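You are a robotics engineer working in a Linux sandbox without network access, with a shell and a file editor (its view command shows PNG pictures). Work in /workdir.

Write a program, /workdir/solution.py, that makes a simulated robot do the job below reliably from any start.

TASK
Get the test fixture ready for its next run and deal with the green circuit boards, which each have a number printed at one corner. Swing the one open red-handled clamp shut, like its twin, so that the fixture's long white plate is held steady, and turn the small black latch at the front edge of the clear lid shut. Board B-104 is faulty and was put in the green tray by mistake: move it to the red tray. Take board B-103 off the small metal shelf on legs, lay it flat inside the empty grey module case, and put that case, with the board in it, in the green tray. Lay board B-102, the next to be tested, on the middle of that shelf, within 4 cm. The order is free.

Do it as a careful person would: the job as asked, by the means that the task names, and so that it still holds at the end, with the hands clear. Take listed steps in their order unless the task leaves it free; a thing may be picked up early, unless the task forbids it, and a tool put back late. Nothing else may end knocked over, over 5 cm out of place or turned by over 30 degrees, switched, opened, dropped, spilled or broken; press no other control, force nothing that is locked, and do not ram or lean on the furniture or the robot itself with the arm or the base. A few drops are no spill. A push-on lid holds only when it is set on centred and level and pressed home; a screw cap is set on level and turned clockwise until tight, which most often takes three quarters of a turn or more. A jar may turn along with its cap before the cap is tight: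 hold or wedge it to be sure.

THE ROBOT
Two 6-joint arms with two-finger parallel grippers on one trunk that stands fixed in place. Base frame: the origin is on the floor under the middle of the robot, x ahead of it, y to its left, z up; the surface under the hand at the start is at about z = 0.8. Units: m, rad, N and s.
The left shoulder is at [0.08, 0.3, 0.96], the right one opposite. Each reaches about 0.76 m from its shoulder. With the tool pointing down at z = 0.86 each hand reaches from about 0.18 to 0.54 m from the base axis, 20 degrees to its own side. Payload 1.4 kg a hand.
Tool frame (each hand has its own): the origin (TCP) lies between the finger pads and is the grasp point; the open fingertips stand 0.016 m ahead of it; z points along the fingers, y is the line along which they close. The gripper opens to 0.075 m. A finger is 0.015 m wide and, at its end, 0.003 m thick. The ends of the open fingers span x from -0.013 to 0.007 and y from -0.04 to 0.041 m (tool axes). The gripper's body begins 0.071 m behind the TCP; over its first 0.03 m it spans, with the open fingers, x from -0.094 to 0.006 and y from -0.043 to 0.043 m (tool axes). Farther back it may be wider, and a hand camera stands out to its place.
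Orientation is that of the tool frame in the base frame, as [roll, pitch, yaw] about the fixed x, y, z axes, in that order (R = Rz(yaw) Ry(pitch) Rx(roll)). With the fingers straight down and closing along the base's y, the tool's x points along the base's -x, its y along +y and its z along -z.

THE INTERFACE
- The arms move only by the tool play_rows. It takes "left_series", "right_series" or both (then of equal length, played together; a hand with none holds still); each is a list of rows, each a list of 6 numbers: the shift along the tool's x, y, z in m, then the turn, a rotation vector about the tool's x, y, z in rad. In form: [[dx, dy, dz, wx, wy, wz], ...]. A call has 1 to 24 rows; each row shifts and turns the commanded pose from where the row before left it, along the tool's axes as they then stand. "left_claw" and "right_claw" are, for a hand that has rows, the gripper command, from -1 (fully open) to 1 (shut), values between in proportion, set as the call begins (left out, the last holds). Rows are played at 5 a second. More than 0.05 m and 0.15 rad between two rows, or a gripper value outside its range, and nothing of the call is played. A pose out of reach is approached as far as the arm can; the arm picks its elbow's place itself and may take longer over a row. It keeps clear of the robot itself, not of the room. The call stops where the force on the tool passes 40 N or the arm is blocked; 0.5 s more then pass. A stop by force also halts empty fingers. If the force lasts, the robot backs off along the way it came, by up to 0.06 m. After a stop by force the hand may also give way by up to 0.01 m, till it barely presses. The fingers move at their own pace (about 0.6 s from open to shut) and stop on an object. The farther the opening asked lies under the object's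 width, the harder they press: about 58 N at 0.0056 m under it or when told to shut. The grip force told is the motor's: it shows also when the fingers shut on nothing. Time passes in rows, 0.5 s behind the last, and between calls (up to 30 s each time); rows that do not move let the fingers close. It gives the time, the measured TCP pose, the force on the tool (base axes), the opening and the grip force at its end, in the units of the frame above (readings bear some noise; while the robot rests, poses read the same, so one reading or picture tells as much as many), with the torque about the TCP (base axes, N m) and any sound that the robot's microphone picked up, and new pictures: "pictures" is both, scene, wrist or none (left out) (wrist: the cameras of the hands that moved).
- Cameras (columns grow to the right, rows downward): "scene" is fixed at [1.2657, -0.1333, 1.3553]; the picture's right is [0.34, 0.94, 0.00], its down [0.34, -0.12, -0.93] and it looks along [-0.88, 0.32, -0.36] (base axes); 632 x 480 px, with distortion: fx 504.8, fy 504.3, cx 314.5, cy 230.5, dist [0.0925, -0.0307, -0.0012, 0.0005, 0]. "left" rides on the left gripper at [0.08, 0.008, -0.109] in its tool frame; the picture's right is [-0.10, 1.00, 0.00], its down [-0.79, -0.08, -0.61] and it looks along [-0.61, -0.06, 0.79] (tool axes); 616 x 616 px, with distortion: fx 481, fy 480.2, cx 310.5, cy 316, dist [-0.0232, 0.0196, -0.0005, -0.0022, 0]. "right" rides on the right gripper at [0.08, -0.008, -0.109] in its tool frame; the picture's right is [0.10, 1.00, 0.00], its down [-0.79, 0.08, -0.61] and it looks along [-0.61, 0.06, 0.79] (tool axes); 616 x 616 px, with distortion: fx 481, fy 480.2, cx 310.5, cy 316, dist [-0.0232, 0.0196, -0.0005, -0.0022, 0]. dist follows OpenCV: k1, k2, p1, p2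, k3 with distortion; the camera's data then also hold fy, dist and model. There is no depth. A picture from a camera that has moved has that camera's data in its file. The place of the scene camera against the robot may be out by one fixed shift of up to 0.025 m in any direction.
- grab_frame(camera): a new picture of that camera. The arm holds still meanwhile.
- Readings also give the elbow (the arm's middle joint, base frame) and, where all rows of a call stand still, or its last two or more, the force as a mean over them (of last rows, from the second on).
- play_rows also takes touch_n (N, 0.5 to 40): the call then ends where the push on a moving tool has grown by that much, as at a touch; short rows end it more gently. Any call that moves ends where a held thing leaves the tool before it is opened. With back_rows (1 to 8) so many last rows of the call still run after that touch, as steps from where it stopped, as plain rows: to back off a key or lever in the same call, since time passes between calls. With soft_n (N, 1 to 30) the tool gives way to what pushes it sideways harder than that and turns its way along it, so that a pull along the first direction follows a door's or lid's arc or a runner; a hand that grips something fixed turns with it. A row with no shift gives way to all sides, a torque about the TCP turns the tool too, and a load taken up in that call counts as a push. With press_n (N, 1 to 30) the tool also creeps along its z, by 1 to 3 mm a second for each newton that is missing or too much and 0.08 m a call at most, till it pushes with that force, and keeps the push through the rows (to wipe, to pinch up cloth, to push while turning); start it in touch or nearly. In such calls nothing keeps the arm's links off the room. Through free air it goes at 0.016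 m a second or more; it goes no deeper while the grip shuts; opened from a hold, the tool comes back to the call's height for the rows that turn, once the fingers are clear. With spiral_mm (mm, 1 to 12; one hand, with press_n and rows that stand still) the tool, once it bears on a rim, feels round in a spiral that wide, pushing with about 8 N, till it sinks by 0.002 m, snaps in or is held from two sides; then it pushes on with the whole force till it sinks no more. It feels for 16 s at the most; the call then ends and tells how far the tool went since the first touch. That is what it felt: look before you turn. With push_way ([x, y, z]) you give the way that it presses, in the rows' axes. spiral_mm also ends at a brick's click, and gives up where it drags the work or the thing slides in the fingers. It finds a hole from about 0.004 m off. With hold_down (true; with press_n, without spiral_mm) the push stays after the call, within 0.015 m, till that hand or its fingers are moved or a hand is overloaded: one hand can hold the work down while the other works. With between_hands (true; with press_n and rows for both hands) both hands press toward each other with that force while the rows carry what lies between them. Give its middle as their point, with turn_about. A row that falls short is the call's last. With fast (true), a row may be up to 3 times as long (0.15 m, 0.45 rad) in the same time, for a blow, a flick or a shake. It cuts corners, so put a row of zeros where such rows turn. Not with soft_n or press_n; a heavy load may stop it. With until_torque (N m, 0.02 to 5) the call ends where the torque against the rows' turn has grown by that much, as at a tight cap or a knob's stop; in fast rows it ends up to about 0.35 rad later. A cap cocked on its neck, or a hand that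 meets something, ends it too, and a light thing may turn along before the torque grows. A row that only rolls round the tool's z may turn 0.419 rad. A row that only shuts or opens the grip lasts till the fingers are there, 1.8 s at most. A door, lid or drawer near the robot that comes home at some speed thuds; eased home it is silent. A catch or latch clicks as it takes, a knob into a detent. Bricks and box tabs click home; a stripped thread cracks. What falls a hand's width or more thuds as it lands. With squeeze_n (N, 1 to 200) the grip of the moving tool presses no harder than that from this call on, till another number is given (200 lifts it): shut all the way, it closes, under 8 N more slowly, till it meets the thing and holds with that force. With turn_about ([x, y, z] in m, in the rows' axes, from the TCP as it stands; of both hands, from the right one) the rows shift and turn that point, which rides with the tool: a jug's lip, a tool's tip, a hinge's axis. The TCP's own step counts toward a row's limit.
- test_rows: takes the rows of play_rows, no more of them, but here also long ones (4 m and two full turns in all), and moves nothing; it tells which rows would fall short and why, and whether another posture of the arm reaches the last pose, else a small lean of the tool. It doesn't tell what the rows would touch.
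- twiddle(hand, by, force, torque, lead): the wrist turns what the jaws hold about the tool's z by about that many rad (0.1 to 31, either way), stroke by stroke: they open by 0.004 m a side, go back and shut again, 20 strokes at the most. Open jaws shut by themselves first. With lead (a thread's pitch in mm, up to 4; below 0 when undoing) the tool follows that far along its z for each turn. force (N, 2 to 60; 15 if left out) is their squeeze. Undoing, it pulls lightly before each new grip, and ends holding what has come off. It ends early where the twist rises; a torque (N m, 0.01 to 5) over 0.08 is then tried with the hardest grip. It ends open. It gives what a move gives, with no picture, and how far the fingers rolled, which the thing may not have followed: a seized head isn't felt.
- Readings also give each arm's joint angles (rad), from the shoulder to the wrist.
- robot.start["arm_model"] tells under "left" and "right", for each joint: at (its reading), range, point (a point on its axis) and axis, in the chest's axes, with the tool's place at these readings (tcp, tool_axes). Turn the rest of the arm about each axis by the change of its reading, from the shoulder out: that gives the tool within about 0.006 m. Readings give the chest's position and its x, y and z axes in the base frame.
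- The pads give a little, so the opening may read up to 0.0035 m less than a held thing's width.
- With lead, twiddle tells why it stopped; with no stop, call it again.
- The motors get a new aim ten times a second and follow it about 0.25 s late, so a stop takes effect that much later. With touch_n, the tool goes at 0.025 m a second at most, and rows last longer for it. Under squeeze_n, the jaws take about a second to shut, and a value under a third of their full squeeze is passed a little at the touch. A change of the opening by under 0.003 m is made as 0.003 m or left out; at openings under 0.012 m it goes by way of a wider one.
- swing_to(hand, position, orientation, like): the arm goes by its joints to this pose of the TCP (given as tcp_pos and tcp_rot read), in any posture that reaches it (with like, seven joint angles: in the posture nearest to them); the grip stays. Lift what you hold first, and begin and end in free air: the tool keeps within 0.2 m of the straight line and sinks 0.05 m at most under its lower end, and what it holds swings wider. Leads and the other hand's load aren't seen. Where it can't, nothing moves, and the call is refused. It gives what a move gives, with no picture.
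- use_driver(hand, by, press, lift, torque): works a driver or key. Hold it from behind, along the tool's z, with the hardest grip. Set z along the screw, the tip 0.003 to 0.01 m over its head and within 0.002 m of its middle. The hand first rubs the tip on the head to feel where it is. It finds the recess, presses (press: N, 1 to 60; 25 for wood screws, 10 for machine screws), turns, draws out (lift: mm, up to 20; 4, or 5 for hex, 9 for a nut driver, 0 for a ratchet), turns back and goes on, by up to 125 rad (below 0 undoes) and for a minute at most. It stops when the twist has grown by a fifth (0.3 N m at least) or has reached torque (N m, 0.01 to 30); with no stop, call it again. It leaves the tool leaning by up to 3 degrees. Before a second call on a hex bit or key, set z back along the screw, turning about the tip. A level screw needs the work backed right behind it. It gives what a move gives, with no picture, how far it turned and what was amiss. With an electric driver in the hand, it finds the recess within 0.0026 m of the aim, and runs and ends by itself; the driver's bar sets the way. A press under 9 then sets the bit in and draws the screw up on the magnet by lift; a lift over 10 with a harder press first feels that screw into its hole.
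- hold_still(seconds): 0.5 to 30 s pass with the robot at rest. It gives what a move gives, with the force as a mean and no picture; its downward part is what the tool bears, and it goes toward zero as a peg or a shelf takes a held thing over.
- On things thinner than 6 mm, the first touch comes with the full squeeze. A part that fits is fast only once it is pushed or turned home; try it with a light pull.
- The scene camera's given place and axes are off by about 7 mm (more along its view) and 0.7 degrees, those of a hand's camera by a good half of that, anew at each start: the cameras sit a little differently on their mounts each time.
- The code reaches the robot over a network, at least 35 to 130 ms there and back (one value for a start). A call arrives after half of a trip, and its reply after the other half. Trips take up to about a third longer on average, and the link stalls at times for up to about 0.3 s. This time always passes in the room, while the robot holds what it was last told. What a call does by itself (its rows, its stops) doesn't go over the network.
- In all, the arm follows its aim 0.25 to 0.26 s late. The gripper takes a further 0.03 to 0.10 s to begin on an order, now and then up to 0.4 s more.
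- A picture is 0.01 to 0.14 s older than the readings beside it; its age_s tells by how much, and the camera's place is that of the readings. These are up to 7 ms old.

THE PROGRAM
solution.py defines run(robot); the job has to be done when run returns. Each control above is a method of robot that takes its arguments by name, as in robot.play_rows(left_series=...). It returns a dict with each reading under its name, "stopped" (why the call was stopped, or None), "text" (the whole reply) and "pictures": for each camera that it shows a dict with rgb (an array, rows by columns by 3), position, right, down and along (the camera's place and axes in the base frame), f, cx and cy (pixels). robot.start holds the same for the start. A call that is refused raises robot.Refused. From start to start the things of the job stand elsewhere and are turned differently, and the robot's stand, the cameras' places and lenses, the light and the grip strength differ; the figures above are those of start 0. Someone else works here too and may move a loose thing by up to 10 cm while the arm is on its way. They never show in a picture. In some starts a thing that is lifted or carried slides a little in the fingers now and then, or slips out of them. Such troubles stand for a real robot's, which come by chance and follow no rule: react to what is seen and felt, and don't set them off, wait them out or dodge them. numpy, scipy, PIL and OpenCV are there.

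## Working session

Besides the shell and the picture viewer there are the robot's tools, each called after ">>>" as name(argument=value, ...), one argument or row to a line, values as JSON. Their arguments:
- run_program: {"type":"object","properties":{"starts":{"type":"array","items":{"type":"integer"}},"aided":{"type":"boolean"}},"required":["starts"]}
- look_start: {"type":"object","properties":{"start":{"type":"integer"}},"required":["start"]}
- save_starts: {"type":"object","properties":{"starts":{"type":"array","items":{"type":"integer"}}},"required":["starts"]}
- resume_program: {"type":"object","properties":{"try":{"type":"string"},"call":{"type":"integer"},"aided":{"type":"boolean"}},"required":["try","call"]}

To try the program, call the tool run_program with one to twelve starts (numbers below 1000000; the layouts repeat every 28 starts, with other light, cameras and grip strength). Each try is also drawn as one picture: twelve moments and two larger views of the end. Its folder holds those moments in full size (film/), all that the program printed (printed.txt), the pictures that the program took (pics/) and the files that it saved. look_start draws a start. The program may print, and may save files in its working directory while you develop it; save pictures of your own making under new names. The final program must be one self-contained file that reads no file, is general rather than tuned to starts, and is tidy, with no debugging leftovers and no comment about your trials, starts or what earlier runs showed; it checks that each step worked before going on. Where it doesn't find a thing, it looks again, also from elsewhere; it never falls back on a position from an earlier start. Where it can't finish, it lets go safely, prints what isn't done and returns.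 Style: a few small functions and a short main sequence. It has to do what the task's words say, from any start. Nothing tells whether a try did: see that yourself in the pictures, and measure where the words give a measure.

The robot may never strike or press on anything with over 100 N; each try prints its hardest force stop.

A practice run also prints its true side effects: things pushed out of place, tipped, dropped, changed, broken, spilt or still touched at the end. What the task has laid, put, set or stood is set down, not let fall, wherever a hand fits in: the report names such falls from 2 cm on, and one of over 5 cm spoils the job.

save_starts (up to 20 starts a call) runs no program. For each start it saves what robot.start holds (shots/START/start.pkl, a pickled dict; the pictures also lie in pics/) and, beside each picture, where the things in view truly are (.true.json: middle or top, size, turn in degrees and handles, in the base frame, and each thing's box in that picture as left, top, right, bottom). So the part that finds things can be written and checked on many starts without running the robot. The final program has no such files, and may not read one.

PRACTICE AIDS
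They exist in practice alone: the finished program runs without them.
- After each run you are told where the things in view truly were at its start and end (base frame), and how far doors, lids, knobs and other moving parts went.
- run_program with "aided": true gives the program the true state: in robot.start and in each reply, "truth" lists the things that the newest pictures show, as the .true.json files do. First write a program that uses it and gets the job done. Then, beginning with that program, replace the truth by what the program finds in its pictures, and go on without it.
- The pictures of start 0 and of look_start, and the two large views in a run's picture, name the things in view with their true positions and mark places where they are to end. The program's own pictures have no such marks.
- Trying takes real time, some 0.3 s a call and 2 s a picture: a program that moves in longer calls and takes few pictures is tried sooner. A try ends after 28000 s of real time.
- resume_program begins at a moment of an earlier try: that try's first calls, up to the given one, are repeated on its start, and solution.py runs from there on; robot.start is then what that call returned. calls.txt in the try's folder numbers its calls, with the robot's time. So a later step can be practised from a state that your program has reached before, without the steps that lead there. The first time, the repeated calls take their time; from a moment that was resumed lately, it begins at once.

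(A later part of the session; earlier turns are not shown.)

```bash
cd /workdir && ls && wc -l src/*.py && cat src/p0.py src/p1.py src/p2.py
```

```text
__pycache__
build.py
dev
pics
py
runs
shots
solution.py
src
src_v1
src_v2
start0
tbl.py
v
   62 src/p0.py
  227 src/p1.py
  149 src/p2.py
  131 src/p3.py
  105 src/p4.py
  140 src/p5.py
  246 src/p6.py
  141 src/p7.py
   33 src/p8.py
 1234 total
from collections import Counter, namedtuple
from contextlib import suppress
from itertools import accumulate, product

import cv2
import numpy as np
from scipy.optimize import least_squares
from scipy.sparse.csgraph import dijkstra
from scipy.spatial.transform import Rotation

inv = np.linalg.inv
norm = np.linalg.norm
DEG = np.pi / 180


class Trouble(Exception):
    """A step didn't work out; it may be tried again."""


def pose(xyz=(0, 0, 0), rot=None):
    """Homogeneous transform(s) from position(s) and rotation vector(s)."""
    xyz, rot = np.broadcast_arrays(np.asarray(xyz, float), np.zeros(3) if rot is None else rot)
    T = np.zeros(xyz.shape[:-1] + (4, 4))
    T[..., :3, :3] = Rotation.from_rotvec(rot.reshape(-1, 3).copy()).as_matrix().reshape(xyz.shape + (3,))
    T[..., :3, 3], T[..., 3, 3] = xyz, 1
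    return T


def turn(axis, angle):
    """Turn(s) about the x, y or z axis (0, 1, 2)."""
    i, j = (axis + 1) % 3, (axis + 2) % 3
    T = np.tile(np.eye(4), np.shape(angle) + (1, 1))
    T[..., i, i] = T[..., j, j] = np.cos(angle)
    T[..., j, i], T[..., i, j] = np.sin(angle), -np.sin(angle)
    return T


def shift(x=0., y=0., z=0.):
    T = np.eye(4)
    T[:3, 3] = x, y, z
    return T


def six(T):
    """Position and rotation vector of a transform."""
    rot = Rotation.from_matrix(T[..., :3, :3].reshape(-1, 3, 3)).as_rotvec()
    return np.concatenate([T[..., :3, 3], rot.reshape(T.shape[:-2] + (3,))], -1)


def apply(T, points):
    return np.asarray(points, float) @ np.swapaxes(T[..., :3, :3], -1, -2) + (T[..., None, :3, 3] if T.ndim > 2 else T[:3, 3])


def aim(azimuth, tilt, roll=0.):
    """Tool orientation: leaning from straight down by tilt toward azimuth, rolled about the fingers."""
    return turn(2, azimuth) @ turn(1, np.pi - np.asarray(tilt)) @ turn(2, roll)


def at(xyz, T):
    T = np.array(T)
    T[..., :3, 3] = xyz
    return T
from p0 import *

TABLE, SHELF_TOP = 0.8, 0.961


def pieces(ring, length):
    """Both ends (m) of the pieces of a level rectangle (x0, x1, y0, y1, z in mm)."""
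    x0, x1, y0, y1, z = ring[:5]
    corners = np.array([(x0, y0, z), (x1, y0, z), (x1, y1, z), (x0, y1, z), (x0, y0, z)], float)
    cuts = np.vstack([np.linspace(a, b, int(norm(b - a) / length) + 1, endpoint=False) for a, b in zip(corners, corners[1:])])
    return np.stack([cuts, np.roll(cuts, -1, 0)], 1) / 1000


class Shape:
    """A thing's boxes (x0, x1, y0, y1, z0, z1) and level rectangles of edges (x0, x1, y0, y1, z), in mm.

    The first rectangle is its outline; a sixth number, 1 or -1, keeps only the near or the far edges.
    Further rectangles are named by the colour that lies along them.
    """

    def __init__(self, boxes, rings, piece=12.3, symmetry=1, rough=False, **colours):
        self.boxes, self.rough = np.array(boxes, float).reshape(-1, 3, 2) / 1000, rough
        self.half, self.height = np.array(rings[0][1:4:2]) / 1000, rings[0][4] / 1000
        self.ends = np.vstack([pieces(ring, piece) for ring in rings])
        self.facing = np.vstack([np.cross(np.diff(pieces(ring, piece), axis=1)[:, 0], (0, 0, sum(ring[5:]))) for ring in rings])
        self.flips, self.twins = turn(2, np.array([0, np.pi] if symmetry == 1 else [0])), turn(2, 2 * np.pi * np.arange(symmetry) / symmetry)
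        self.colours = {name: pieces(ring, piece / 2)[:, 0] for name, ring in colours.items()}

    def nearest_twin(self, T, other):
        """Of the poses that look just like T, the one that is turned most like the other."""
        return max(T @ self.twins, key=lambda twin: twin[:3, 0] @ other[:3, 0])

    def hides(self, T, points):
        """Whether the shape at T lies between the camera and each point (all in the camera's frame)."""
        eye = inv(T)[:3, 3]
        ray = (apply(inv(T), points) - eye)[:, None, :, None] + 1e-12
        t = np.sort((self.boxes + (2e-4, -2e-4) - eye[:, None]) / ray, -1)
        enter, leave = t[..., 0].max(-1), t[..., 1].min(-1)
        return ((enter < leave) & (enter < 1) & (leave > 0)).any(1)


def centred(x, y, *rest):
    return (-x, x, -y, y, *rest)


def walls(x, y, inner_x, inner_y, z):
    return [(-x, x, -y, -inner_y, 0, z), (-x, x, inner_y, y, 0, z), (-x, -inner_x, -y, y, 0, z), (inner_x, x, -y, y, 0, z)]


CAN, CONNECTOR, LABEL = (-12.9, 32.9, -25.9, 13.9), (-12.3, 22.2, 21.8, 32.3), (-44.8, -10, -34.2, -24.3)
BOARD = Shape([centred(47, 36, 0, 2), (*CAN, 2, 17.1), (*CONNECTOR, 2, 10.4), (-40, -21, 12, 20, 2, 11)],
              [centred(47, 36, 2, -1), centred(47, 36, 0, 1), (*CAN, 17.1), (*CAN, 2), (*CONNECTOR, 10.4), (*CONNECTOR, 2), (*LABEL, 2.2)],
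              green=centred(43, 33, 2), pale=(-4, 24, -17, 5, 17))
SOCKET = (52.5, 69, -13, 13)
CASE_BOXES = walls(52.2, 41.1, 49, 38, 14.5) + [centred(52.2, 41.1, 0, 1.8), (*SOCKET, 0, 13.5)]
CASE_RINGS = [centred(52.2, 41.1, 14.5), centred(52.2, 41.1, 0, 1), centred(49, 38, 14.5), (*SOCKET, 13.5), (*SOCKET, 0, 1)]
CASE = Shape(CASE_BOXES, CASE_RINGS + [centred(49, 38, 1.8)], pale=centred(30, 20, 2), dark=(56, 67, -11, 11, 13.5))
FULL_CASE = Shape(CASE_BOXES + [centred(33, 26, 0, 19)], CASE_RINGS, dark=(56, 67, -11, 11, 13.5))
SHELF = Shape([centred(64, 63.6, -7.5, 0)], [centred(64, 63.6, 0), centred(64, 63.6, -7.5, 1)], 14, 4, pale=centred(57, 57, 0))
TRAY_BOXES = walls(84.7, 74.5, 80.8, 70.9, 21.5)
TRAY_RINGS = [centred(85, 75, 21.5, -1), centred(85, 75, 0, 1)]
GREEN_TRAY, RED_TRAY = (Shape(TRAY_BOXES, TRAY_RINGS, 12.3, 2, True, **{colour: centred(76, 66, 15)}) for colour in ("green", "red"))


def sample(image, uv):
    flat = uv.astype(np.float32).reshape(len(uv), -1, 2)
    values = cv2.remap(image, flat[..., 0], flat[..., 1], cv2.INTER_LINEAR, borderMode=cv2.BORDER_REPLICATE)
    return values.reshape(uv.shape[:-1] + image.shape[2:])


class Picture:
    """An undistorted picture of a hand's camera, with the state of the arm that took it."""

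    def __init__(self, data, arm):
        self.K = np.array([[data["f"], 0, data["cx"]], [0, data["fy"], data["cy"]], [0, 0, 1]])
        self.rgb = cv2.undistort(data["rgb"], self.K, np.array(data["dist"])).astype(np.float32)
        self.tone = np.sqrt(cv2.GaussianBlur(self.rgb, (0, 0), 0.7) / 255 + 0.02)
        self.arm, self.q, self.gap, self.boards = arm, arm.q, arm.gap, None
        self.mask_hand()

    def camera(self):
        return self.arm.camera(self.q)

    def project(self, points):
        return points[..., :2] / np.maximum(points[..., 2:], 0.01) * np.diag(self.K)[:2] + self.K[:2, 2]

    def mask_hand(self):
        """Mark what the hand leaves free, and balance the colours on the bright part of that."""
        self.free = np.pad(np.ones(np.subtract(self.rgb.shape[:2], 10), np.float32), 5)
        for side in (-1, 1):
            tip, knee, root = ([(x, side * (self.gap / 2 + y), z) for x in (back, .007) for y in (0, thick)]
                               for back, thick, z in [(-.008, .004, .017), (-.025, .009, -.012), (-.094, .027, -.06)])
            body = [(x, side * y, z) for x in (-.094, .007) for y in (-.01, .07) for z in (-.06, -.085)]
            for part in (tip + knee, knee + root, body):
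                hull = cv2.convexHull(self.project(apply(inv(self.arm.lens()), part)).astype(np.int32))
                cv2.fillConvexPoly(self.free, hull, 0)
                cv2.polylines(self.free, [hull], True, 0, 6)
        pixels = self.rgb[self.free > 0][::20]
        self.white = np.median(pixels[pixels.min(1) >= np.percentile(pixels.min(1), 70)], 0)

    def shows(self, shape, T):
        """Whether a fair share of the shape at T (camera frame) has the colours that it should have."""
        for colour, points in shape.colours.items():
            uv = self.project(apply(T, points))
            seen = (sample(self.free, uv) > 0.5) & ~shape.hides(T, apply(T, points))
            if coloured(sample(self.rgb, uv)[seen] / self.white, colour).sum() < 0.3 * seen.sum() - 0.5:
                return False
        return True


def coloured(rgb, colour):
    r, g, b = np.moveaxis(rgb + 0.02, -1, 0)
    red, green, dark = r > 1.5 * g, g > 1.13 * np.sqrt(r * b), r + g + b < 1.25
    return {"red": red, "green": green, "dark": dark, "pale": ~(red | green | dark)}[colour]


def edges_in_view(pic, shape, T, others):
    """Which edge pieces of the shape at T the picture shows."""
    a, b = (apply(T, shape.ends[:, i]) for i in (0, 1))
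    seen = (((inv(T)[:3, 3] - shape.ends.mean(1)) * shape.facing).sum(1) >= 0) & (norm(pic.project(b) - pic.project(a), axis=1) > 3)
    for points in (0.9 * a + 0.1 * b, 0.1 * a + 0.9 * b):
        seen &= (sample(pic.free, pic.project(points)) > 0.9) & ~shape.hides(T, points)
        for other, where in others:
            seen &= ~other.hides(where, points)
    return seen


def edge_contrasts(pic, shape, T, others, reach):
    """For each edge piece in view: the contrast across it, and how it moves (px) with the shape's pose."""
    ends = shape.ends[edges_in_view(pic, shape, T, others)]
    if len(ends) < (0.13 if shape.rough else 0.2) * len(shape.ends):
        return None, None
    a, b, mid = pic.project(apply(T, ends[:, 0])), pic.project(apply(T, ends[:, 1])), ends.mean(1)
    normal = (b - a)[:, ::-1] * (1, -1) / norm(b - a, axis=1)[:, None]
    along = a[:, None] + (b - a)[:, None] * np.linspace(0.1, 0.9, 9)[:, None]
    scale = max(1, 0.2 / T[2, 3])
    tone = sample(pic.tone, along[:, :, None] + normal[:, None, None] * np.arange(-reach - 0.5, reach + 1, 0.5)[:, None] * scale)
    step = np.sort(tone[:, :, 2:] - tone[:, :, :-2], 1)[:, 2:-2].mean(1)
    moved = pic.project(apply(T @ pose(np.eye(6)[:, :3] * 1e-5, np.eye(6)[:, 3:] * 1e-5), mid))
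    pic.dbg = (a, b)  #DEV
    return norm(step, axis=2), ((moved - pic.project(apply(T, mid))) * normal).sum(2).T / 1e-5 / scale


def edge_peaks(contrast, faint):
    """Strength (0 to 1) and offset (px) of each local maximum of the contrast."""
    left, mid, right = contrast[:, :-2], contrast[:, 1:-1], contrast[:, 2:]
    strength = np.where((mid > left) & (mid >= right), mid ** 2 / (mid ** 2 + faint ** 2 + (0.25 * mid.max(1, keepdims=True)) ** 2), 0)
    offset = np.arange(mid.shape[1]) - (mid.shape[1] - 1) / 2 + 0.5 * (left - right) / np.minimum(left - 2 * mid + right, -1e-9)
    return strength, np.where(strength > 0, offset / 2, 99)


def likely_step(strength, J, off, spread, width):
    """The change of pose that lays the most edge pieces on peaks, by ever narrower random tries."""
    rng, mean, cov = np.random.default_rng(0), np.zeros(6), np.diag(spread * width) ** 2
    near = np.lib.stride_tricks.sliding_window_view(np.pad(strength, ((0, 0), (12, 12))), 25, 1)
    for blur in np.array((3, 2.5, 2, 1.5, 1.2, 1, 0.8)) * max(width, 0.6):
        table = (near * np.exp(-0.5 * (np.arange(-12, 13) / 2 / blur) ** 2)).max(-1)
        tries = rng.multivariate_normal(mean, cov, 1500)
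        column = np.clip(np.rint(2 * tries @ J.T).astype(int) + table.shape[1] // 2, 0, table.shape[1] - 1)
        score = table[np.arange(len(J)), column].sum(1) - 0.3 * (((tries + off) / spread) ** 2).sum(1)
        best = tries[np.argsort(-score)[:40]]
        mean, cov = best[:10].mean(0), np.cov(best.T) * 1.3
    return mean


Fit = namedtuple("Fit", "score pose information share")
NO_FIT = Fit(0, None, None, 0)


def fit_edges(pic, shape, guess, spread, others=(), colours=True):
    """The shape's pose in the camera's frame near the guess; the score is the share of its edges that were found."""
    T, spread = guess, np.array(spread)
    for width, blur in ((1, 0), (0.3, 0), (0, 1.5), (0, 1), (0, 0.7), (0, 0.7)):
        contrast, J = edge_contrasts(pic, shape, T, others, 30 if width else 12)
        if J is None:
            return NO_FIT
        (strength, offsets), off = edge_peaks(contrast, 0.06 if shape.rough else 0.012), six(inv(guess) @ T)
        if width:
            step = likely_step(strength, J, off, spread, width)
        else:
            weight = strength * np.exp(-0.5 * (offsets / blur) ** 2)
            offset, weight = offsets[np.arange(len(J)), weight.argmax(1)], weight.max(1)
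            information = 4 * J.T @ (J * weight[:, None])
            step = np.linalg.solve(information + np.diag(spread ** -2), 4 * J.T @ (weight * offset) - off / spread ** 2)
        T = T @ pose(step[:3], step[3:])
    pic.dbgw = weight  #DEV
    chance = np.mean([(strength * np.exp(-0.5 * ((offsets - aside) / blur) ** 2)).max(1) for aside in (-10, -8, -6, -4, 4, 6, 8, 10)])
    score = (weight.mean() - chance) / (1 - chance) * (not colours or pic.shows(shape, T))
    return Fit(score, T, information + np.diag([0.05 ** -2] * 3 + [0.5 ** -2] * 3), len(J) / len(shape.ends))


def outline_places(pic, shape, z):
    """Likely places for the shape on a surface at height z, from its outline in views from above."""
    camera, cell, found = pic.camera(), shape.half[0] / 19, []
    ray = camera[:3, :3] @ (0, -0.15, 1)
    centre = camera[:3, 3] + ray * np.clip((z - camera[2, 3]) / min(ray[2], -0.1), 0, 0.6)
    x, y = np.mgrid[-0.28:0.28:cell, -0.28:0.28:cell]
    grid = np.stack([x, y, 0 * x + shape.height], -1)
    nx, ny = np.rint(shape.half / cell).astype(int)
    for yaw in np.arange(0, 180, 6) * DEG:
        frame = shift(*centre[:2], z) @ turn(2, yaw)
        uv = pic.project(apply(inv(camera) @ frame, grid))
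        view, free = sample(pic.tone, uv), cv2.erode(sample(pic.free, uv), None)
        gx, gy = (cv2.transform(cv2.Sobel(view, -1, *d) ** 2, np.ones((1, 3))) for d in ((0, 1), (1, 0)))
        sides = []
        for across, along, axis, n, size in ((gx, gy, 0, nx, (2 * ny, 1)), (gy, gx, 1, ny, (1, 2 * nx))):
            line = cv2.blur(np.where(free > 0.9, across / (across + 6 * along + 0.01), 0.25), size)
            line = cv2.dilate(line, np.ones((3, 1) if axis == 0 else (1, 3)))
            sides += [np.roll(line, n, axis), np.roll(line, -n, axis)]
        score = np.prod(sides, 0) * free
        for i, j in np.argwhere((score == cv2.dilate(score, np.ones((21, 21)))) & (score > 0.02)):
            found.append((score[i, j], frame @ shift(*grid[i, j, :2])))
    places = []
    for _, T in sorted(found, key=lambda f: -f[0]):
        if len(places) < 4 and not any(alike(T, P, 0.015, 0.15) for P in places) and any(pic.shows(shape, inv(camera) @ T @ flip) for flip in shape.flips):
            places.append(T)
    return places


def alike(A, B, distance, angle):
    return norm(A[:3, 3] - B[:3, 3]) < distance and norm(six(inv(A) @ B)[3:]) < angle


def search(pic, shape, z, spread, others=()):
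    """The fits of the shape on a surface at about height z, the best first."""
    fits = [fit_edges(pic, shape, inv(pic.camera()) @ place @ flip, spread, others) for place in outline_places(pic, shape, z) for flip in shape.flips]
    return sorted((fit for fit in fits if fit.score > 0.35), key=lambda f: -f.score)
from p1 import *

ERRORS = np.array([.01, .02, .02, .04, .04, .04, .01, .005, .005, .005, .02, .002, .002, .002, .003, .007, .007, .007])
BACKLASH = np.array([.002, 0, 0, 0, .0014, 0])
FRICTION, FRICTION_PER_M = np.array([.0035, .002, .006, .003, .005, .005]), np.array([0, .02, 0, 0, 0, 0])


class Arm:
    """One arm: its kinematics, corrected by the errors found so far, and its moves.

    Joints: azimuth, three pitches, wrist yaw, roll. Errors: joint offsets, base shift and turn, hand shift, camera turn.
    """

    def __init__(self, robot, side):
        self.robot, self.side, self.errors, self.lag = robot, side, np.zeros(len(ERRORS)), np.zeros(6)
        self.held, self.clicks = None, 0
        model, chest, real = robot.start["arm_model"][side], robot.start["chest position"], [0, 1, 3, 4, 5, 6]
        p, axis = np.array(model["point"])[real] + chest, np.array(model["axis"])[real]
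        s = np.sign(axis[0, 2])
        self.sign, self.zero = np.array([s, 1, 1, 1, s, s]), np.array([0, 0, 0, 0, np.pi / 2, 0])
        self.limits = np.sort((np.array(model["range"])[real] - self.zero[:, None]) * self.sign[:, None])
        wrist, q = p[5] + axis[5] * ((p[4] - p[5]) @ axis[5]), self.angles(model["at"])
        self.base = np.r_[p[0, :2], p[1, 2]]
        self.length = [norm(b - a) for a, b in zip([self.base, *p[1:4]], [*p[1:4], wrist])]
        self.bend = q[1] + q[2] - np.arccos((p[3, 2] - p[2, 2]) / self.length[2])
        self.hand = shift(*np.array(model["tool_axes"]) @ (np.add(model["tcp"], chest) - wrist))
        self.q = self.angles(robot.start[side + "_joint angles"])
        self.read(robot.start)
        data = robot.start["pictures"][side]
        axes = Rotation.from_matrix(np.c_[data["right"], data["down"], data["along"]])
        self.mount = inv(self.tool()) @ pose(data["position"], axes.as_rotvec())

    def angles(self, reading):
        return (np.array(reading)[[0, 1, 3, 4, 5, 6]] - self.zero) * self.sign

    def read(self, reply):
        motors = self.angles(reply[self.side + "_joint angles"])
        self.q, self.gap = np.clip(self.q, motors - BACKLASH, motors + BACKLASH), reply[self.side + "_finger_gap"]

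    def frames(self, q, errors=None):
        """Frames of elbow, wrist pitch, wrist centre and tool at these joint readings."""
        errors, (l0, l1, l2, l3) = self.errors if errors is None else errors, self.length
        q = np.moveaxis(q + errors[..., :6], -1, 0)
        shoulder = pose(self.base + errors[..., 6:9], errors[..., 9:12]) @ turn(2, q[0]) @ shift(x=l0) @ turn(1, q[1])
        elbow = shoulder @ shift(z=l1) @ turn(1, q[2] - self.bend)
        pitch = elbow @ shift(z=l2) @ turn(1, q[3] + self.bend)
        wrist = pitch @ shift(z=l3) @ turn(0, q[4])
        return elbow, pitch, wrist, wrist @ turn(2, q[5]) @ self.hand @ pose(errors[..., 12:15])

    def tool(self):
        return self.frames(self.q)[-1]

    def lens(self, errors=None):
        """The camera in the tool's frame."""
        return pose(rot=(self.errors if errors is None else errors)[..., 15:]) @ self.mount

    def camera(self, q, errors=None):
        return self.frames(q, errors)[-1] @ self.lens(errors)

    def solve(self, T):
        """Joint readings for tool pose(s), and the reach in m that is left (below zero: can't be reached)."""
        l0, l1, l2, l3 = self.length
        T = inv(pose(self.base + self.errors[6:9], self.errors[9:12])) @ T @ inv(self.hand @ pose(self.errors[12:15]))
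        w = T[..., :3, 3]
        azimuth = np.arctan2(w[..., 1], w[..., 0])
        R = turn(2, -azimuth) @ T
        pitch = np.arctan2(R[..., 0, 2], R[..., 2, 2]) % (2 * np.pi)
        r, z = np.hypot(w[..., 0], w[..., 1]) - l0 - l3 * np.sin(pitch), w[..., 2] - l3 * np.cos(pitch)
        d = np.hypot(r, z)
        elbow = np.arccos(np.clip((d * d - l1 * l1 - l2 * l2) / (2 * l1 * l2), -1, 1))
        upper = np.arctan2(r, z) - np.arctan2(l2 * np.sin(elbow), l1 + l2 * np.cos(elbow))
        q = np.stack([azimuth, upper, elbow + self.bend, pitch - upper - elbow - self.bend,
                      -np.arcsin(np.clip(R[..., 1, 2], -1, 1)), np.arctan2(R[..., 1, 0], R[..., 1, 1])], -1) - self.errors[:6]
        play = np.minimum(q - self.limits[:, 0], self.limits[:, 1] - q).min(-1)
        return q, np.minimum(l1 + l2 - d, 0.1 * play)

    def between(self, A, B, step=0.03):
        """Poses from A to B, on an arc about the shoulder and turning evenly."""
        ends = np.array([A, B])[:, :3, 3] - self.base
        ends = np.c_[np.arctan2(ends[:, 1], ends[:, 0]), np.hypot(ends[:, 0], ends[:, 1]), ends[:, 2]]
        start = turn(2, -ends[0, 0]) @ A
        rot, way = six(inv(start) @ turn(2, -ends[1, 0]) @ B)[3:], ends[1] - ends[0]
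        rows = int(max(norm(way * (ends[:, 1].max(), 1, 1)), 0.25 * (norm(rot) + abs(way[0]))) / step) + 1
        t = np.arange(1, rows + 1)[:, None] / rows
        azimuth, r, z = (ends[0] + t * way).T
        return at(self.base + np.c_[r * np.cos(azimuth), r * np.sin(azimuth), z], turn(2, azimuth) @ start @ pose(rot=t * rot))

    def play(self, rows, **options):
        try:
            reply = self.robot.play_rows(**{self.side + "_series": np.asarray(rows).tolist()}, **options)
        except self.robot.Refused as refusal:
            raise Trouble(refusal)
        self.read(reply)
        self.clicks += "click" in reply["text"]
        return reply

    def follow(self, poses, **options):
        """Move through the poses, each joint aimed ahead by as much as its friction holds it back."""
        def ahead(lag, dq):
            return np.where(abs(dq) > 0.004 / len(path), np.sign(dq) * np.maximum(band, lag * np.sign(dq)), lag)

        for first in range(0, len(poses), 22):
            path = np.vstack([self.q, self.solve(poses[first:first + 22])[0]])
            friction = FRICTION + FRICTION_PER_M * norm(poses[first:first + 22][-1, :2, 3] - self.base[:2])
            band = BACKLASH + friction * (1 if len(path) > 2 else 0.65)
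            aims = path + list(accumulate(np.diff(path, axis=0), ahead, initial=self.lag))
            rows = six(inv(self.frames(aims[:-1], 0 * ERRORS)[-1]) @ self.frames(aims[1:], 0 * ERRORS)[-1])
            parts = np.maximum(norm(rows[:, :3], axis=1) / 0.049, norm(rows[:, 3:], axis=1) / 0.149)
            stopped = self.play(np.vstack([rows / np.maximum(parts, 1)[:, None], np.zeros((2, 6))]), **options)["stopped"]
            self.lag = np.clip(aims[-1] - self.q, -friction - 0.007, friction + 0.007) * (not stopped)
            if stopped:
                raise Trouble(stopped)

    def go(self, T, step=0.03, **options):
        self.follow(self.between(self.tool(), T, step), **options)

    def settle(self, T, tolerance, tries=4):
        """Go slowly to T and correct for what friction leaves; returns how far off the tool stays."""
        for _ in range(tries):
            self.go(T, 0.006)
            note("settle", (self.tool() - T)[:3, 3] * 1000, six(inv(T) @ self.tool())[3:] / DEG)  #DEV
            if alike(self.tool(), T, tolerance, 0.015):
                break
        return norm((self.tool() - T)[:3, 3])

    def open_to(self, gap):
        """Open or shut the fingers; a gap of zero grips."""
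        if abs(gap - self.gap) > 0.002:
            self.play(np.zeros((5, 6)), **{self.side + "_claw": float(np.clip(1 - gap / 0.0375, -1, 1))})

    def picture(self):
        return Picture(self.robot.grab_frame(camera=self.side)["pictures"][self.side], self)

    def find_fingertips(self, pics):
        """Shift the camera's mount so that the open fingertips lie where the pictures show them."""
        brightest, seen = np.max([pic.rgb.mean(2) for pic in pics], 0), []
        tips = apply(inv(self.mount), [(0.006, side * (self.gap / 2 + 0.0015), 0.016) for side in (-1, 1)])
        for u, v in pics[0].project(tips).astype(int):
            window = brightest[v - 45:v + 70, u - 45:u + 45]
            dark = window < (np.percentile(window[-20:], 10) + np.median(window[:20])) / 2
            labels = cv2.connectedComponents(dark.astype(np.uint8))[1]
            rows, columns = np.nonzero(labels == np.bincount(labels[-1], dark[-1]).argmax())
            top = rows < rows.min() + 6
            seen.append((u - 45 + columns[top].mean(), v - 48.2 + rows[top].mean()))
        fit = least_squares(lambda t: (pics[0].project(tips - t) - seen).ravel(), np.zeros(3))
        if np.abs(fit.fun).max() < 3 and norm(fit.x) < 0.025:
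            self.mount = self.mount @ shift(*fit.x)
        for pic in pics:
            pic.mask_hand()
```

```bash
cd /workdir && cat src/p3.py src/p4.py src/p5.py
```

```text
from p2 import *

WIDE, NEAR = [.005, .005, .008, .04, .04, .04], [.004, .004, .002, .008, .008, .04]
Sighting = namedtuple("Sighting", "arm q thing pose whitening")


class Thing:
    """A thing where it lies now, with how surely (m) its height is known."""

    def __init__(self, shape, where, slack=0.0005):
        self.shape, self.pose, self.height, self.slack = shape, where, where[2, 3], slack


def levelled(T, z=None):
    return shift(*T[:2, 3], T[2, 3] if z is None else z) @ turn(2, np.arctan2(T[1, 0] - T[0, 1], T[0, 0] + T[1, 1]))


def sighting(pic, thing, fit):
    noise = inv(fit.information) + np.diag([0.0005 + 0.002 * fit.pose[2, 3]] * 3 + [0.004] * 3) ** 2 * (25 if thing.shape.rough else 1)
    return Sighting(pic.arm, pic.q, thing, fit.pose, np.linalg.cholesky(inv(noise)).T)


def calibrate(sightings, doubts=(4, 3)):
    """Fit the arms' errors and the things' poses to all sightings; the odd ones out count for less."""
    n, arms, things = len(ERRORS), *(list(dict.fromkeys(getattr(s, key) for s in sightings)) for key in ("arm", "thing"))
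    cuts = np.cumsum([0] + [n] * len(arms) + [6] * len(things))
    slot = {item: np.arange(a, b) for item, a, b in zip(arms + things, cuts, cuts[1:])}
    nudge = np.eye(n + 7)[:, 1:] * 1e-6
    nudged = pose(nudge[:, n:n + 3], nudge[:, n + 3:])
    for doubt in doubts if sightings else ():
        weights = np.concatenate([ERRORS ** -2] * len(arms) + [np.array([1, 1, t.slack, 10 * t.slack, 10 * t.slack, 10]) ** -2 for t in things])
        H = np.diag(weights)
        g = weights * np.concatenate([arm.errors for arm in arms] + [six(inv(levelled(t.pose, t.height)) @ t.pose) for t in things])
        for s in sightings:
            r = six(inv(s.arm.camera(s.q, s.arm.errors + nudge[:, :n]) @ s.pose) @ s.thing.pose @ nudged) @ s.whitening.T
            J, weight, index = (r[1:] - r[0]) / 1e-6, 1 / (1 + r[0] @ r[0] / doubt ** 2), np.r_[slot[s.arm], slot[s.thing]]
            H[np.ix_(index, index)] += weight * J @ J.T
            g[index] += weight * J @ r[0]
        step = -np.linalg.solve(H, g)
        for arm in arms:
            arm.errors = arm.errors + step[slot[arm]]
        for thing in things:
            thing.pose = thing.pose @ pose(*step[slot[thing]].reshape(2, 3))


def blockers(pic, things, but=None):
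    """What may hide an edge, in the camera's frame."""
    held = [(pic.arm.held.shape, inv(pic.arm.lens()) @ pic.arm.held.pose)] if pic.arm.held else []
    return held + [(thing.shape, inv(pic.camera()) @ thing.pose) for thing in things if thing is not but]


def fit_near(pic, thing, things):
    """The thing's fit where it is thought to be; a fit that strays from there counts as a miss."""
    guess = inv(pic.camera()) @ thing.pose
    if not 0.05 < guess[2, 3] < 0.62:
        return NO_FIT
    fit = fit_edges(pic, thing.shape, guess, NEAR, blockers(pic, things, thing), colours=False)
    return fit if fit.pose is None or alike(guess, fit.pose, 0.008 + 0.015 * guess[2, 3], 0.1) else fit._replace(score=0)


def fit_held(pic):
    """The held thing's fit; between the finger pads it can only slide and swivel, and mostly it stays put."""
    def trust(fit):
        T = lens @ fit.pose
        return fit.score - 50 * norm((held.pinched(T) - T)[:3, 3]) + 0.05 * alike(T, held.pose, 0.0015, 0.02)

    held, lens = pic.arm.held, pic.arm.lens()
    across = np.abs(held.pose[1, :3])
    spread = np.r_[0.004 - 0.0036 * across, 0.005 + 0.06 * across]
    slides = [(0, 0, 0, 0.3), (0, 0, 0, 1), *product((-0.005, 0.003), (0.003, 0.011), (-0.12, 0.12), [1]), (0, 0.006, 0, 1), (0, 0.013, 0, 1)]
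    fits = [fit_edges(pic, held.shape, inv(lens) @ pose((x, 0, z), (0, swivel, 0)) @ held.pinched(held.pose), width * spread, colours=False)
            for x, z, swivel, width in slides]
    return max((fit for fit in fits if fit.score > 0.35), key=trust, default=NO_FIT)


def unclaimed(where, thing, things):
    """Whether no other thing of this one's kind is known to lie there."""
    return not any(alike(other.pose, where, 0.045, 4) for other in things if other.shape is thing.shape and other is not thing)


def fits_around(pic, thing, things):
    """Fits of the thing's shape within a hand's length of its last place, or fallen from there to the table."""
    found = []
    for z in (thing.height, TABLE) if thing.height > TABLE + 0.02 and thing.shape is not SHELF else (thing.height,):
        for fit in search(pic, thing.shape, z, WIDE, blockers(pic, things, thing)):
            where = pic.camera() @ fit.pose
            if fit.share > 0.3 and norm((where - thing.pose)[:2, 3]) < 0.17 and -0.007 < where[2, 3] - z < 0.014 and unclaimed(where, thing, things):
                found.append(fit._replace(pose=thing.shape.nearest_twin(fit.pose, inv(pic.camera()) @ thing.pose)))
    return found


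def best_fit(pic, thing, things):
    """The thing's fit where it was or, if one is clearly better, where it has been moved to."""
    def trust(fit):
        return fit.score * fit.share ** 0.3 - 0.1 * (not alike(pic.camera() @ fit.pose, thing.pose, 0.025, 0.3))

    return max((fit for fit in [fit_near(pic, thing, things), *fits_around(pic, thing, things)] if fit.score > 0.4), key=trust, default=NO_FIT)


def locate(pics, shape, z, things=()):
    """Where the shape lies flat at height z: the places that the pictures vote for, the surest first."""
    votes = []
    for pic in (pic for pic in pics if pic.camera()[2, 3] > z + 0.1):
        for fit in search(pic, shape, z, NEAR, blockers(pic, things)):
            T = pic.camera() @ fit.pose
            if abs(T[2, 3] - z) < 0.012 and T[2, 2] > 0.997:
                votes.append(((fit.score - 0.3) * fit.share, pic, levelled(T, z)))

    def support(T):
        agree = [(vote, pic) for vote, pic, other in votes if alike(shape.nearest_twin(other, T), T, 0.025, 0.15)]
        return sum({pic: vote for vote, pic in sorted(agree, key=lambda a: a[0])}.values())

    places = []
    for vote, _, T in sorted(votes, key=lambda v: -support(v[2]) - v[0]):
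        places += [] if any(alike(T, other, 0.05, 4) for other in places) else [T]
    locate.dbg = [support(T) for T in places]  #DEV
    return places


def calibrate_on_boards(pics):
    """A first calibration, from the boards that the pictures show at about the table's height."""
    boards, sightings = [], []
    for pic in pics:
        pic.boards = search(pic, BOARD, TABLE, WIDE) if pic.boards is None else pic.boards
        for fit in pic.boards:
            place = levelled(pic.camera() @ fit.pose, TABLE + 0.002)
            if fit.score > 0.55 and fit.share > 0.42:
                boards += [] if any(alike(b.pose, place, 0.07, 0.3) for b in boards) else [Thing(BOARD, place, 0.002)]
                sightings.append(sighting(pic, min(boards, key=lambda b: norm(b.pose - place)), fit))
    calibrate(sightings, (100, 30, 10, 5, 3, 3))
    return sightings
from p3 import *

ROOM = [(-500, 2000, -2000, 2000, 0, 800), (-200, 145, -700, 700, 800, 858), (-30, 90, -50, 50, 800, 1700),
        (0, 125, 240, 360, 800, 1010), (0, 125, -360, -240, 800, 1010)]
UNEXPLORED = [(480, 2000, -2000, 2000, 800, 1000), (0, 2000, -2000, 2000, 800, 900)]
STATION = [(-64, 64, -64, 64, -30, 0), *[(x - 8, x + 8, y - 8, y + 8, -161, 0) for x in (-48, 48) for y in (-48, 48)],
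           (85, 400, -640, 218, -161, -81), (100, 300, -414, 108, -161, -31), (82, 120, -259, -149, -81, -11),
           (170, 400, -344, 41, -81, 39), (-88, 33, 129, 211, -161, -137), (-100, 30, 241, 341, -161, -126),
           (-105, -75, 265, 295, -161, -76), (-120, 75, 361, 680, -161, -96), (-105, -55, 395, 445, -161, -71),
           (35, 70, 361, 680, -161, 0), (200, 290, 311, 420, -161, 9), (-50, 150, 680, 850, -161, 200),
           (-345, -205, 535, 850, -161, -135), (-95, 15, -555, -445, -161, -147), (-70, 110, -800, -620, -161, -135)]
LEVER_BOXES = {"clamp": (178, 202, 105, 215, -81, 35), "latch": (62, 94, -304, -256, -81, -15)}
MARGIN = 0.012


def finger_points(gap):
    """Points (x, y, z in mm, and a radius of zero) on the fingers."""
    return [(x, side * (500 * gap + y), z, 0) for side in (-1, 1) for z in (16, 12, 8, 4, 0, -5, -12, -20, -30, -45)
            for x in np.linspace(6, np.interp(z, (-60, -30, 16), (-94, -40, -6)), 3) for y in (0, np.interp(z, (-60, 16), (25, 3)))]


def hand_spheres(arm, gap):
    """Spheres (x, y, z, radius in mm) that cover the fingers, the gripper and its camera."""
    plate = [(x, y * max(500 * gap + 14, 27), -72, 19) for x in np.linspace(-84, -4, 4) for y in np.linspace(-1, 1, 5)]
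    return finger_points(gap) + plate + [(-44, 0, z, 37) for z in (-105, -135, -165)] + [(*1000 * arm.mount[:3, 3], 24), (50, 0, -109, 18), (15, 0, -109, 25)]


def arm_spheres(arm, q, gap):
    """Centres and radii of spheres that cover the arm from the elbow on, at joint readings q."""
    elbow, pitch, wrist, tool = arm.frames(q)
    parts = [(elbow, [(0, 0, z, 48) for z in np.linspace(0, 1000 * arm.length[2], 7)]), (pitch, [(0, 0, 0, 55)]),
             (wrist, [(x, 0, 0, 42) for x in (0, -40, -72)]), (tool, hand_spheres(arm, gap))]
    centres = np.concatenate([apply(frame, np.array(spheres)[:, :3] / 1000) for frame, spheres in parts], -2)
    return centres, np.concatenate([np.array(spheres)[:, 3] / 1000 for _, spheres in parts])


class Obstacles:
    """Groups of boxes, each group in a frame of its own."""

    def __init__(self, groups):
        self.groups = [(inv(frame), np.array(boxes, np.float32).reshape(-1, 3, 2)) for frame, boxes in groups]

    def distance(self, points):
        """From each point to the nearest box; below zero inside one."""
        nearest = np.full(points.shape[:-1], 1, np.float32)
        for frame, boxes in self.groups:
            local = (frame[:3, :3] @ points.reshape(-1, 3).T + frame[:3, 3:]).astype(np.float32)
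            for box in boxes:
                out = np.maximum(box[:, :1] - local, local - box[:, 1:])
                distance = np.sqrt((np.maximum(out, 0) ** 2).sum(0)) + np.minimum(out.max(0), 0)
                nearest = np.minimum(nearest, distance.reshape(nearest.shape))
        return nearest

    def room(self, arm, poses, gap, load=None, spare=0.):
        """How far the arm and its load stay from everything at each tool pose, less a spare for all but the fingers; -1 out of reach."""
        q, reach = arm.solve(poses)
        room, reached = np.full(reach.shape, -1.), reach > -0.003
        if reached.any():
            centres, radii = arm_spheres(arm, q[reached], gap)
            room[reached] = (self.distance(centres) - radii - spare * (radii > 0)).min(-1)
            if load:
                room[reached] = np.minimum(room[reached], self.distance(apply(poses[reached] @ load.pose, load.shape.ends[:, 0])).min(-1))
        return room


def bearing(arm, point):
    return np.arctan2(point[..., 1] - arm.base[1], point[..., 0] - arm.base[0])


def waypoints(arm, T):
    """Poses drawn back and raised from T; a load stays as level as it is."""
    radial = bearing(arm, T[:3, 3])
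    turns = [T, turn(2, radial - np.arctan2(-T[0, 1], T[1, 1])) @ T] + ([] if arm.held else [aim(radial, 0.3), aim(radial, 0.8)])
    return [at(T[:3, 3] + (-back * np.cos(radial), -back * np.sin(radial), up), R)
            for R in turns for back in (-0.06, 0, 0.05, 0.11, 0.2) for up in (0, 0.03, 0.07, 0.13, 0.2)]


def route(arm, goal, obstacles):
    """The legs of a free way to the goal, or None; a load is carried low."""
    def room(poses):
        return obstacles.room(arm, poses, arm.gap, arm.held)

    def free(poses):
        allowed = room(ends) - 0.002 + 0.2 * norm(poses[:, None, :3, 3] - ends[:, :3, 3], axis=2)
        return (room(poses) > np.clip(allowed.min(1), -0.5, MARGIN)).all()

    ends = np.array([arm.tool(), goal])
    nodes = np.array(waypoints(arm, ends[0]) + waypoints(arm, goal))
    nodes = np.concatenate([ends, nodes[room(nodes) > MARGIN]])
    features = np.c_[nodes[:, :3, 3], 0.05 * arm.solve(nodes)[0]]
    height = (nodes[:, 2, 3] - TABLE) * (10 if arm.held else 0)
    cost, checked = norm(features[:, None] - features, axis=2) * (1 + height[:, None] + height) + 0.05, set()
    for _ in range(600):
        length, after = dijkstra(cost, indices=1, return_predecessors=True)
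        if np.isinf(length[0]):
            break
        stops = [0]
        while stops[-1] != 1:
            stops.append(after[stops[-1]])
        for leg in set(zip(stops, stops[1:])) - checked:
            checked.add(leg)
            if not free(arm.between(*nodes[list(leg)], 0.015)):
                cost[leg] = cost[leg[::-1]] = np.inf
        if np.isfinite(cost[stops[:-1], stops[1:]]).all():
            return nodes[stops[1:]]
from p4 import *

SURVEY = [(-15, .16, 1.02, 12), (20, .16, 1.02, 12), (55, .16, 1.02, 12), (55, .2, 1.07, 21), (25, .2, 1.07, 21),
          (-5, .2, 1.07, 21), (0, .22, 1.12, 31), (35, .22, 1.12, 31), (30, .35, 1.18, 40), (0, .35, 1.18, 40)]
TRAY_FLOOR = shift(z=0.0034)


def polar(arm, inward, r, z, tilt):
    azimuth = -np.sign(arm.base[1]) * inward * DEG
    return at((arm.base[0] + r * np.cos(azimuth), arm.base[1] + r * np.sin(azimuth), z), aim(azimuth, tilt * DEG))


def home(arm):
    return polar(arm, -35, 0.2, 1.03, 15)


def best_view(arm, point, distance, obstacles, aside=0.):
    """The cost of the best tool pose that has the point in clear sight, and that pose."""
    swing, tilt, far = (grid.ravel() for grid in np.meshgrid(np.arange(-90, 91, 15) * DEG, np.arange(0, 61, 10) * DEG, (0.85, 1, 1.2, 1.45)))
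    poses = at(point, aim(bearing(arm, point) + swing, tilt)) @ pose(-apply(arm.lens(), np.outer(far * distance, (0, -0.28, 1))))
    sight = (poses @ arm.lens())[:, :3, 3] - point
    cost = 3 * abs(far - 1) + 0.5 * (swing - aside) ** 2 + 2 * tilt ** 2
    clear = obstacles.distance(point + sight[:, None] * np.linspace(0.3, 1, 8)[:, None]).min(1) > 0.025
    cost[~clear | (obstacles.room(arm, poses, arm.gap) < 2 * MARGIN) | (arm.solve(poses)[1] < 0.005)] = np.inf
    return cost.min(), poses[cost.argmin()]


class World:
    """What is known of the things around the robot, and the arms that move among them."""

    def __init__(self, robot):
        self.arms, self.things = [Arm(robot, side) for side in ("left", "right")], {}
        self.sightings, self.seen, self.busy, self.drift = [], {}, self.arms, np.zeros(3)
        self.pic, self.chance = None, np.random.default_rng(0)

    def station(self):
        """The frame of the fixed things: the shelf's, shifted by what a hand finds at the fixture."""
        return pose(self.drift) @ self.things["shelf"].pose

    def obstacles(self, arm, without=None):
        """All that the arm must keep clear of, while the other arm is at home."""
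        other, = (other for other in self.arms if other is not arm)
        fixed = STATION + [box for name, box in LEVER_BOXES.items() if name != without]
        station = (self.station(), fixed) if "shelf" in self.things else (np.eye(4), UNEXPLORED)
        parked = pose(other.base, (0, 0, bearing(other, home(other)[:3, 3]))), [(-130, 290, -70, 70, 40, 400)]
        return Obstacles([(frame, np.divide(boxes, 1000)) for frame, boxes in ((np.eye(4), ROOM), station, parked)]
                         + [(thing.pose, thing.shape.boxes) for name, thing in self.things.items() if name != without])

    def travel(self, arm, goal):
        """Send the other arm home, then take this one to the goal."""
        for mover, target in [(other, home(other)) for other in self.busy if other is not arm] + [(arm, goal)]:
            legs = route(mover, target, self.obstacles(mover))
            if legs is None:
                raise Trouble("no free way")
            for leg in legs:
                mover.go(leg)
        self.busy = [arm]

    def look_round(self, shifted=0.):
        """A round of pictures by both hands."""
        pics = []
        for arm in self.arms:
            arm.open_to(0.075)
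            for inward, *view in SURVEY:
                self.travel(arm, polar(arm, inward + shifted, *view))
                pics.append(arm.picture())
        return pics

    def survey(self, shifted):
        """Calibrate the arms and find the things of the job."""
        pics, things = self.look_round(shifted), {}
        for arm in self.arms:
            arm.find_fingertips([pic for pic in pics if pic.arm is arm])
        sightings = calibrate_on_boards(pics)
        for arm in self.arms[::-1] if sightings else ():
            board = Counter(s.thing for s in sightings).most_common(1)[0][0]
            for aside in (0, -0.7, 0.7)[:max(0, 6 - sum(s.arm is arm for s in sightings))]:
                cost, view = best_view(arm, board.pose[:3, 3], 0.3, self.obstacles(arm), aside)
                if np.isfinite(cost):
                    self.travel(arm, view)
                    pics.append(arm.picture())
        self.sightings = calibrate_on_boards(pics)
        for name, shape, z in (("shelf", SHELF, SHELF_TOP), ("green tray", GREEN_TRAY, TABLE), ("red tray", RED_TRAY, TABLE), ("case", CASE, TABLE)):
            places = locate(pics, shape, z)
            if not places:
                raise Trouble(f"the {name} was not found")
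            things[name] = Thing(shape, shape.nearest_twin(places[0], np.eye(4)))
        things["B-104"], things["B-103"] = Thing(BOARD, things["green tray"].pose @ TRAY_FLOOR), Thing(BOARD, things["shelf"].pose)
        loose = [s.thing.pose for s in self.sightings if not alike(s.thing.pose, things["B-104"].pose, 0.1, 4)]
        if not loose:
            raise Trouble("B-102 was not found")
        self.things = {**things, "B-102": Thing(BOARD, levelled(min(loose, key=lambda T: norm(T[:2, 3])), TABLE))}

    def look(self, arm, wanted=None):
        """Take a picture and learn from it; returns whether it shows the wanted thing, which is also sought around its last place."""
        self.pic = pic = arm.picture()
        things = list(self.things.values())
        if arm.held:
            fit = fit_held(pic)
            note("held", fit, *([] if fit.pose is None else [(arm.lens() @ fit.pose - arm.held.pose)[:3, 3] * 1000]))  #DEV
            arm.held.pose = arm.lens() @ fit.pose if fit.score else arm.held.pose
        fits = {name: (best_fit if name == wanted else fit_near)(pic, thing, things) for name, thing in self.things.items()}
        fits = {name: fit for name, fit in fits.items() if fit.score > 0.4 and (fit.share > 0.3 or name == wanted)}
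        self.sightings += [sighting(pic, self.things[name], fit) for name, fit in fits.items()
                           if alike(pic.camera() @ fit.pose, self.things[name].pose, 0.02, 0.1)]
        calibrate(self.sightings, (10, 4, 3))
        self.seen = {name: levelled(pic.camera() @ fit.pose, TABLE if self.things[name].shape.rough else None) for name, fit in fits.items()}
        if wanted in fits and not alike(self.seen[wanted], self.things[wanted].pose, 0.004, 0.04):
            note("MOVED", wanted, (self.seen[wanted] - self.things[wanted].pose)[:3, 3] * 1000)  #DEV
            self.things[wanted] = Thing(self.things[wanted].shape, self.seen[wanted], 0.003)
            self.sightings.append(sighting(pic, self.things[wanted], fits[wanted]))
        report(self, pic, fits, wanted)  #DEV
        return wanted in fits

    def look_about(self, name):
        """Try for a good look at a thing, at its last place and then round about it."""
        thing = self.things[name]
        for x, y, aside in (0, 0, 0), (0, 0, 0.7), (-.08, 0, 0), (.08, 0, 0), (0, -.1, -0.4), (0, .1, 0.4):
            point, distance = thing.pose[:3, 3] + (x, y, 0), 0.19 + 1.7 * thing.shape.half[0]
            views = {arm: best_view(arm, point, distance, self.obstacles(arm), aside) for arm in self.arms}
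            arm = min(views, key=lambda arm: views[arm][0] - 0.3 * (arm in self.busy))
            if np.isfinite(views[arm][0]):
                self.travel(arm, views[arm][1])
                if self.look(arm, name):
                    return True
        return False

    def find(self, name):
        """Get a good look at a thing, searching the whole table if it isn't near its last place."""
        lost = self.things[name]
        if self.look_about(name):
            return
        others = [thing for thing in self.things.values() if thing is not lost]
        places = locate(self.look_round(self.chance.uniform(-10, 10)), lost.shape, TABLE + 0.002, others)
        for place in [T for T in places if unclaimed(T, lost, others) and alike(levelled(lost.pose, TABLE), T, 0.4, 4)][:2]:
            self.things[name] = Thing(lost.shape, place, 0.003)
            if self.look_about(name):
                return
        self.things[name] = lost
        raise Trouble(f"{name} was not found")
```

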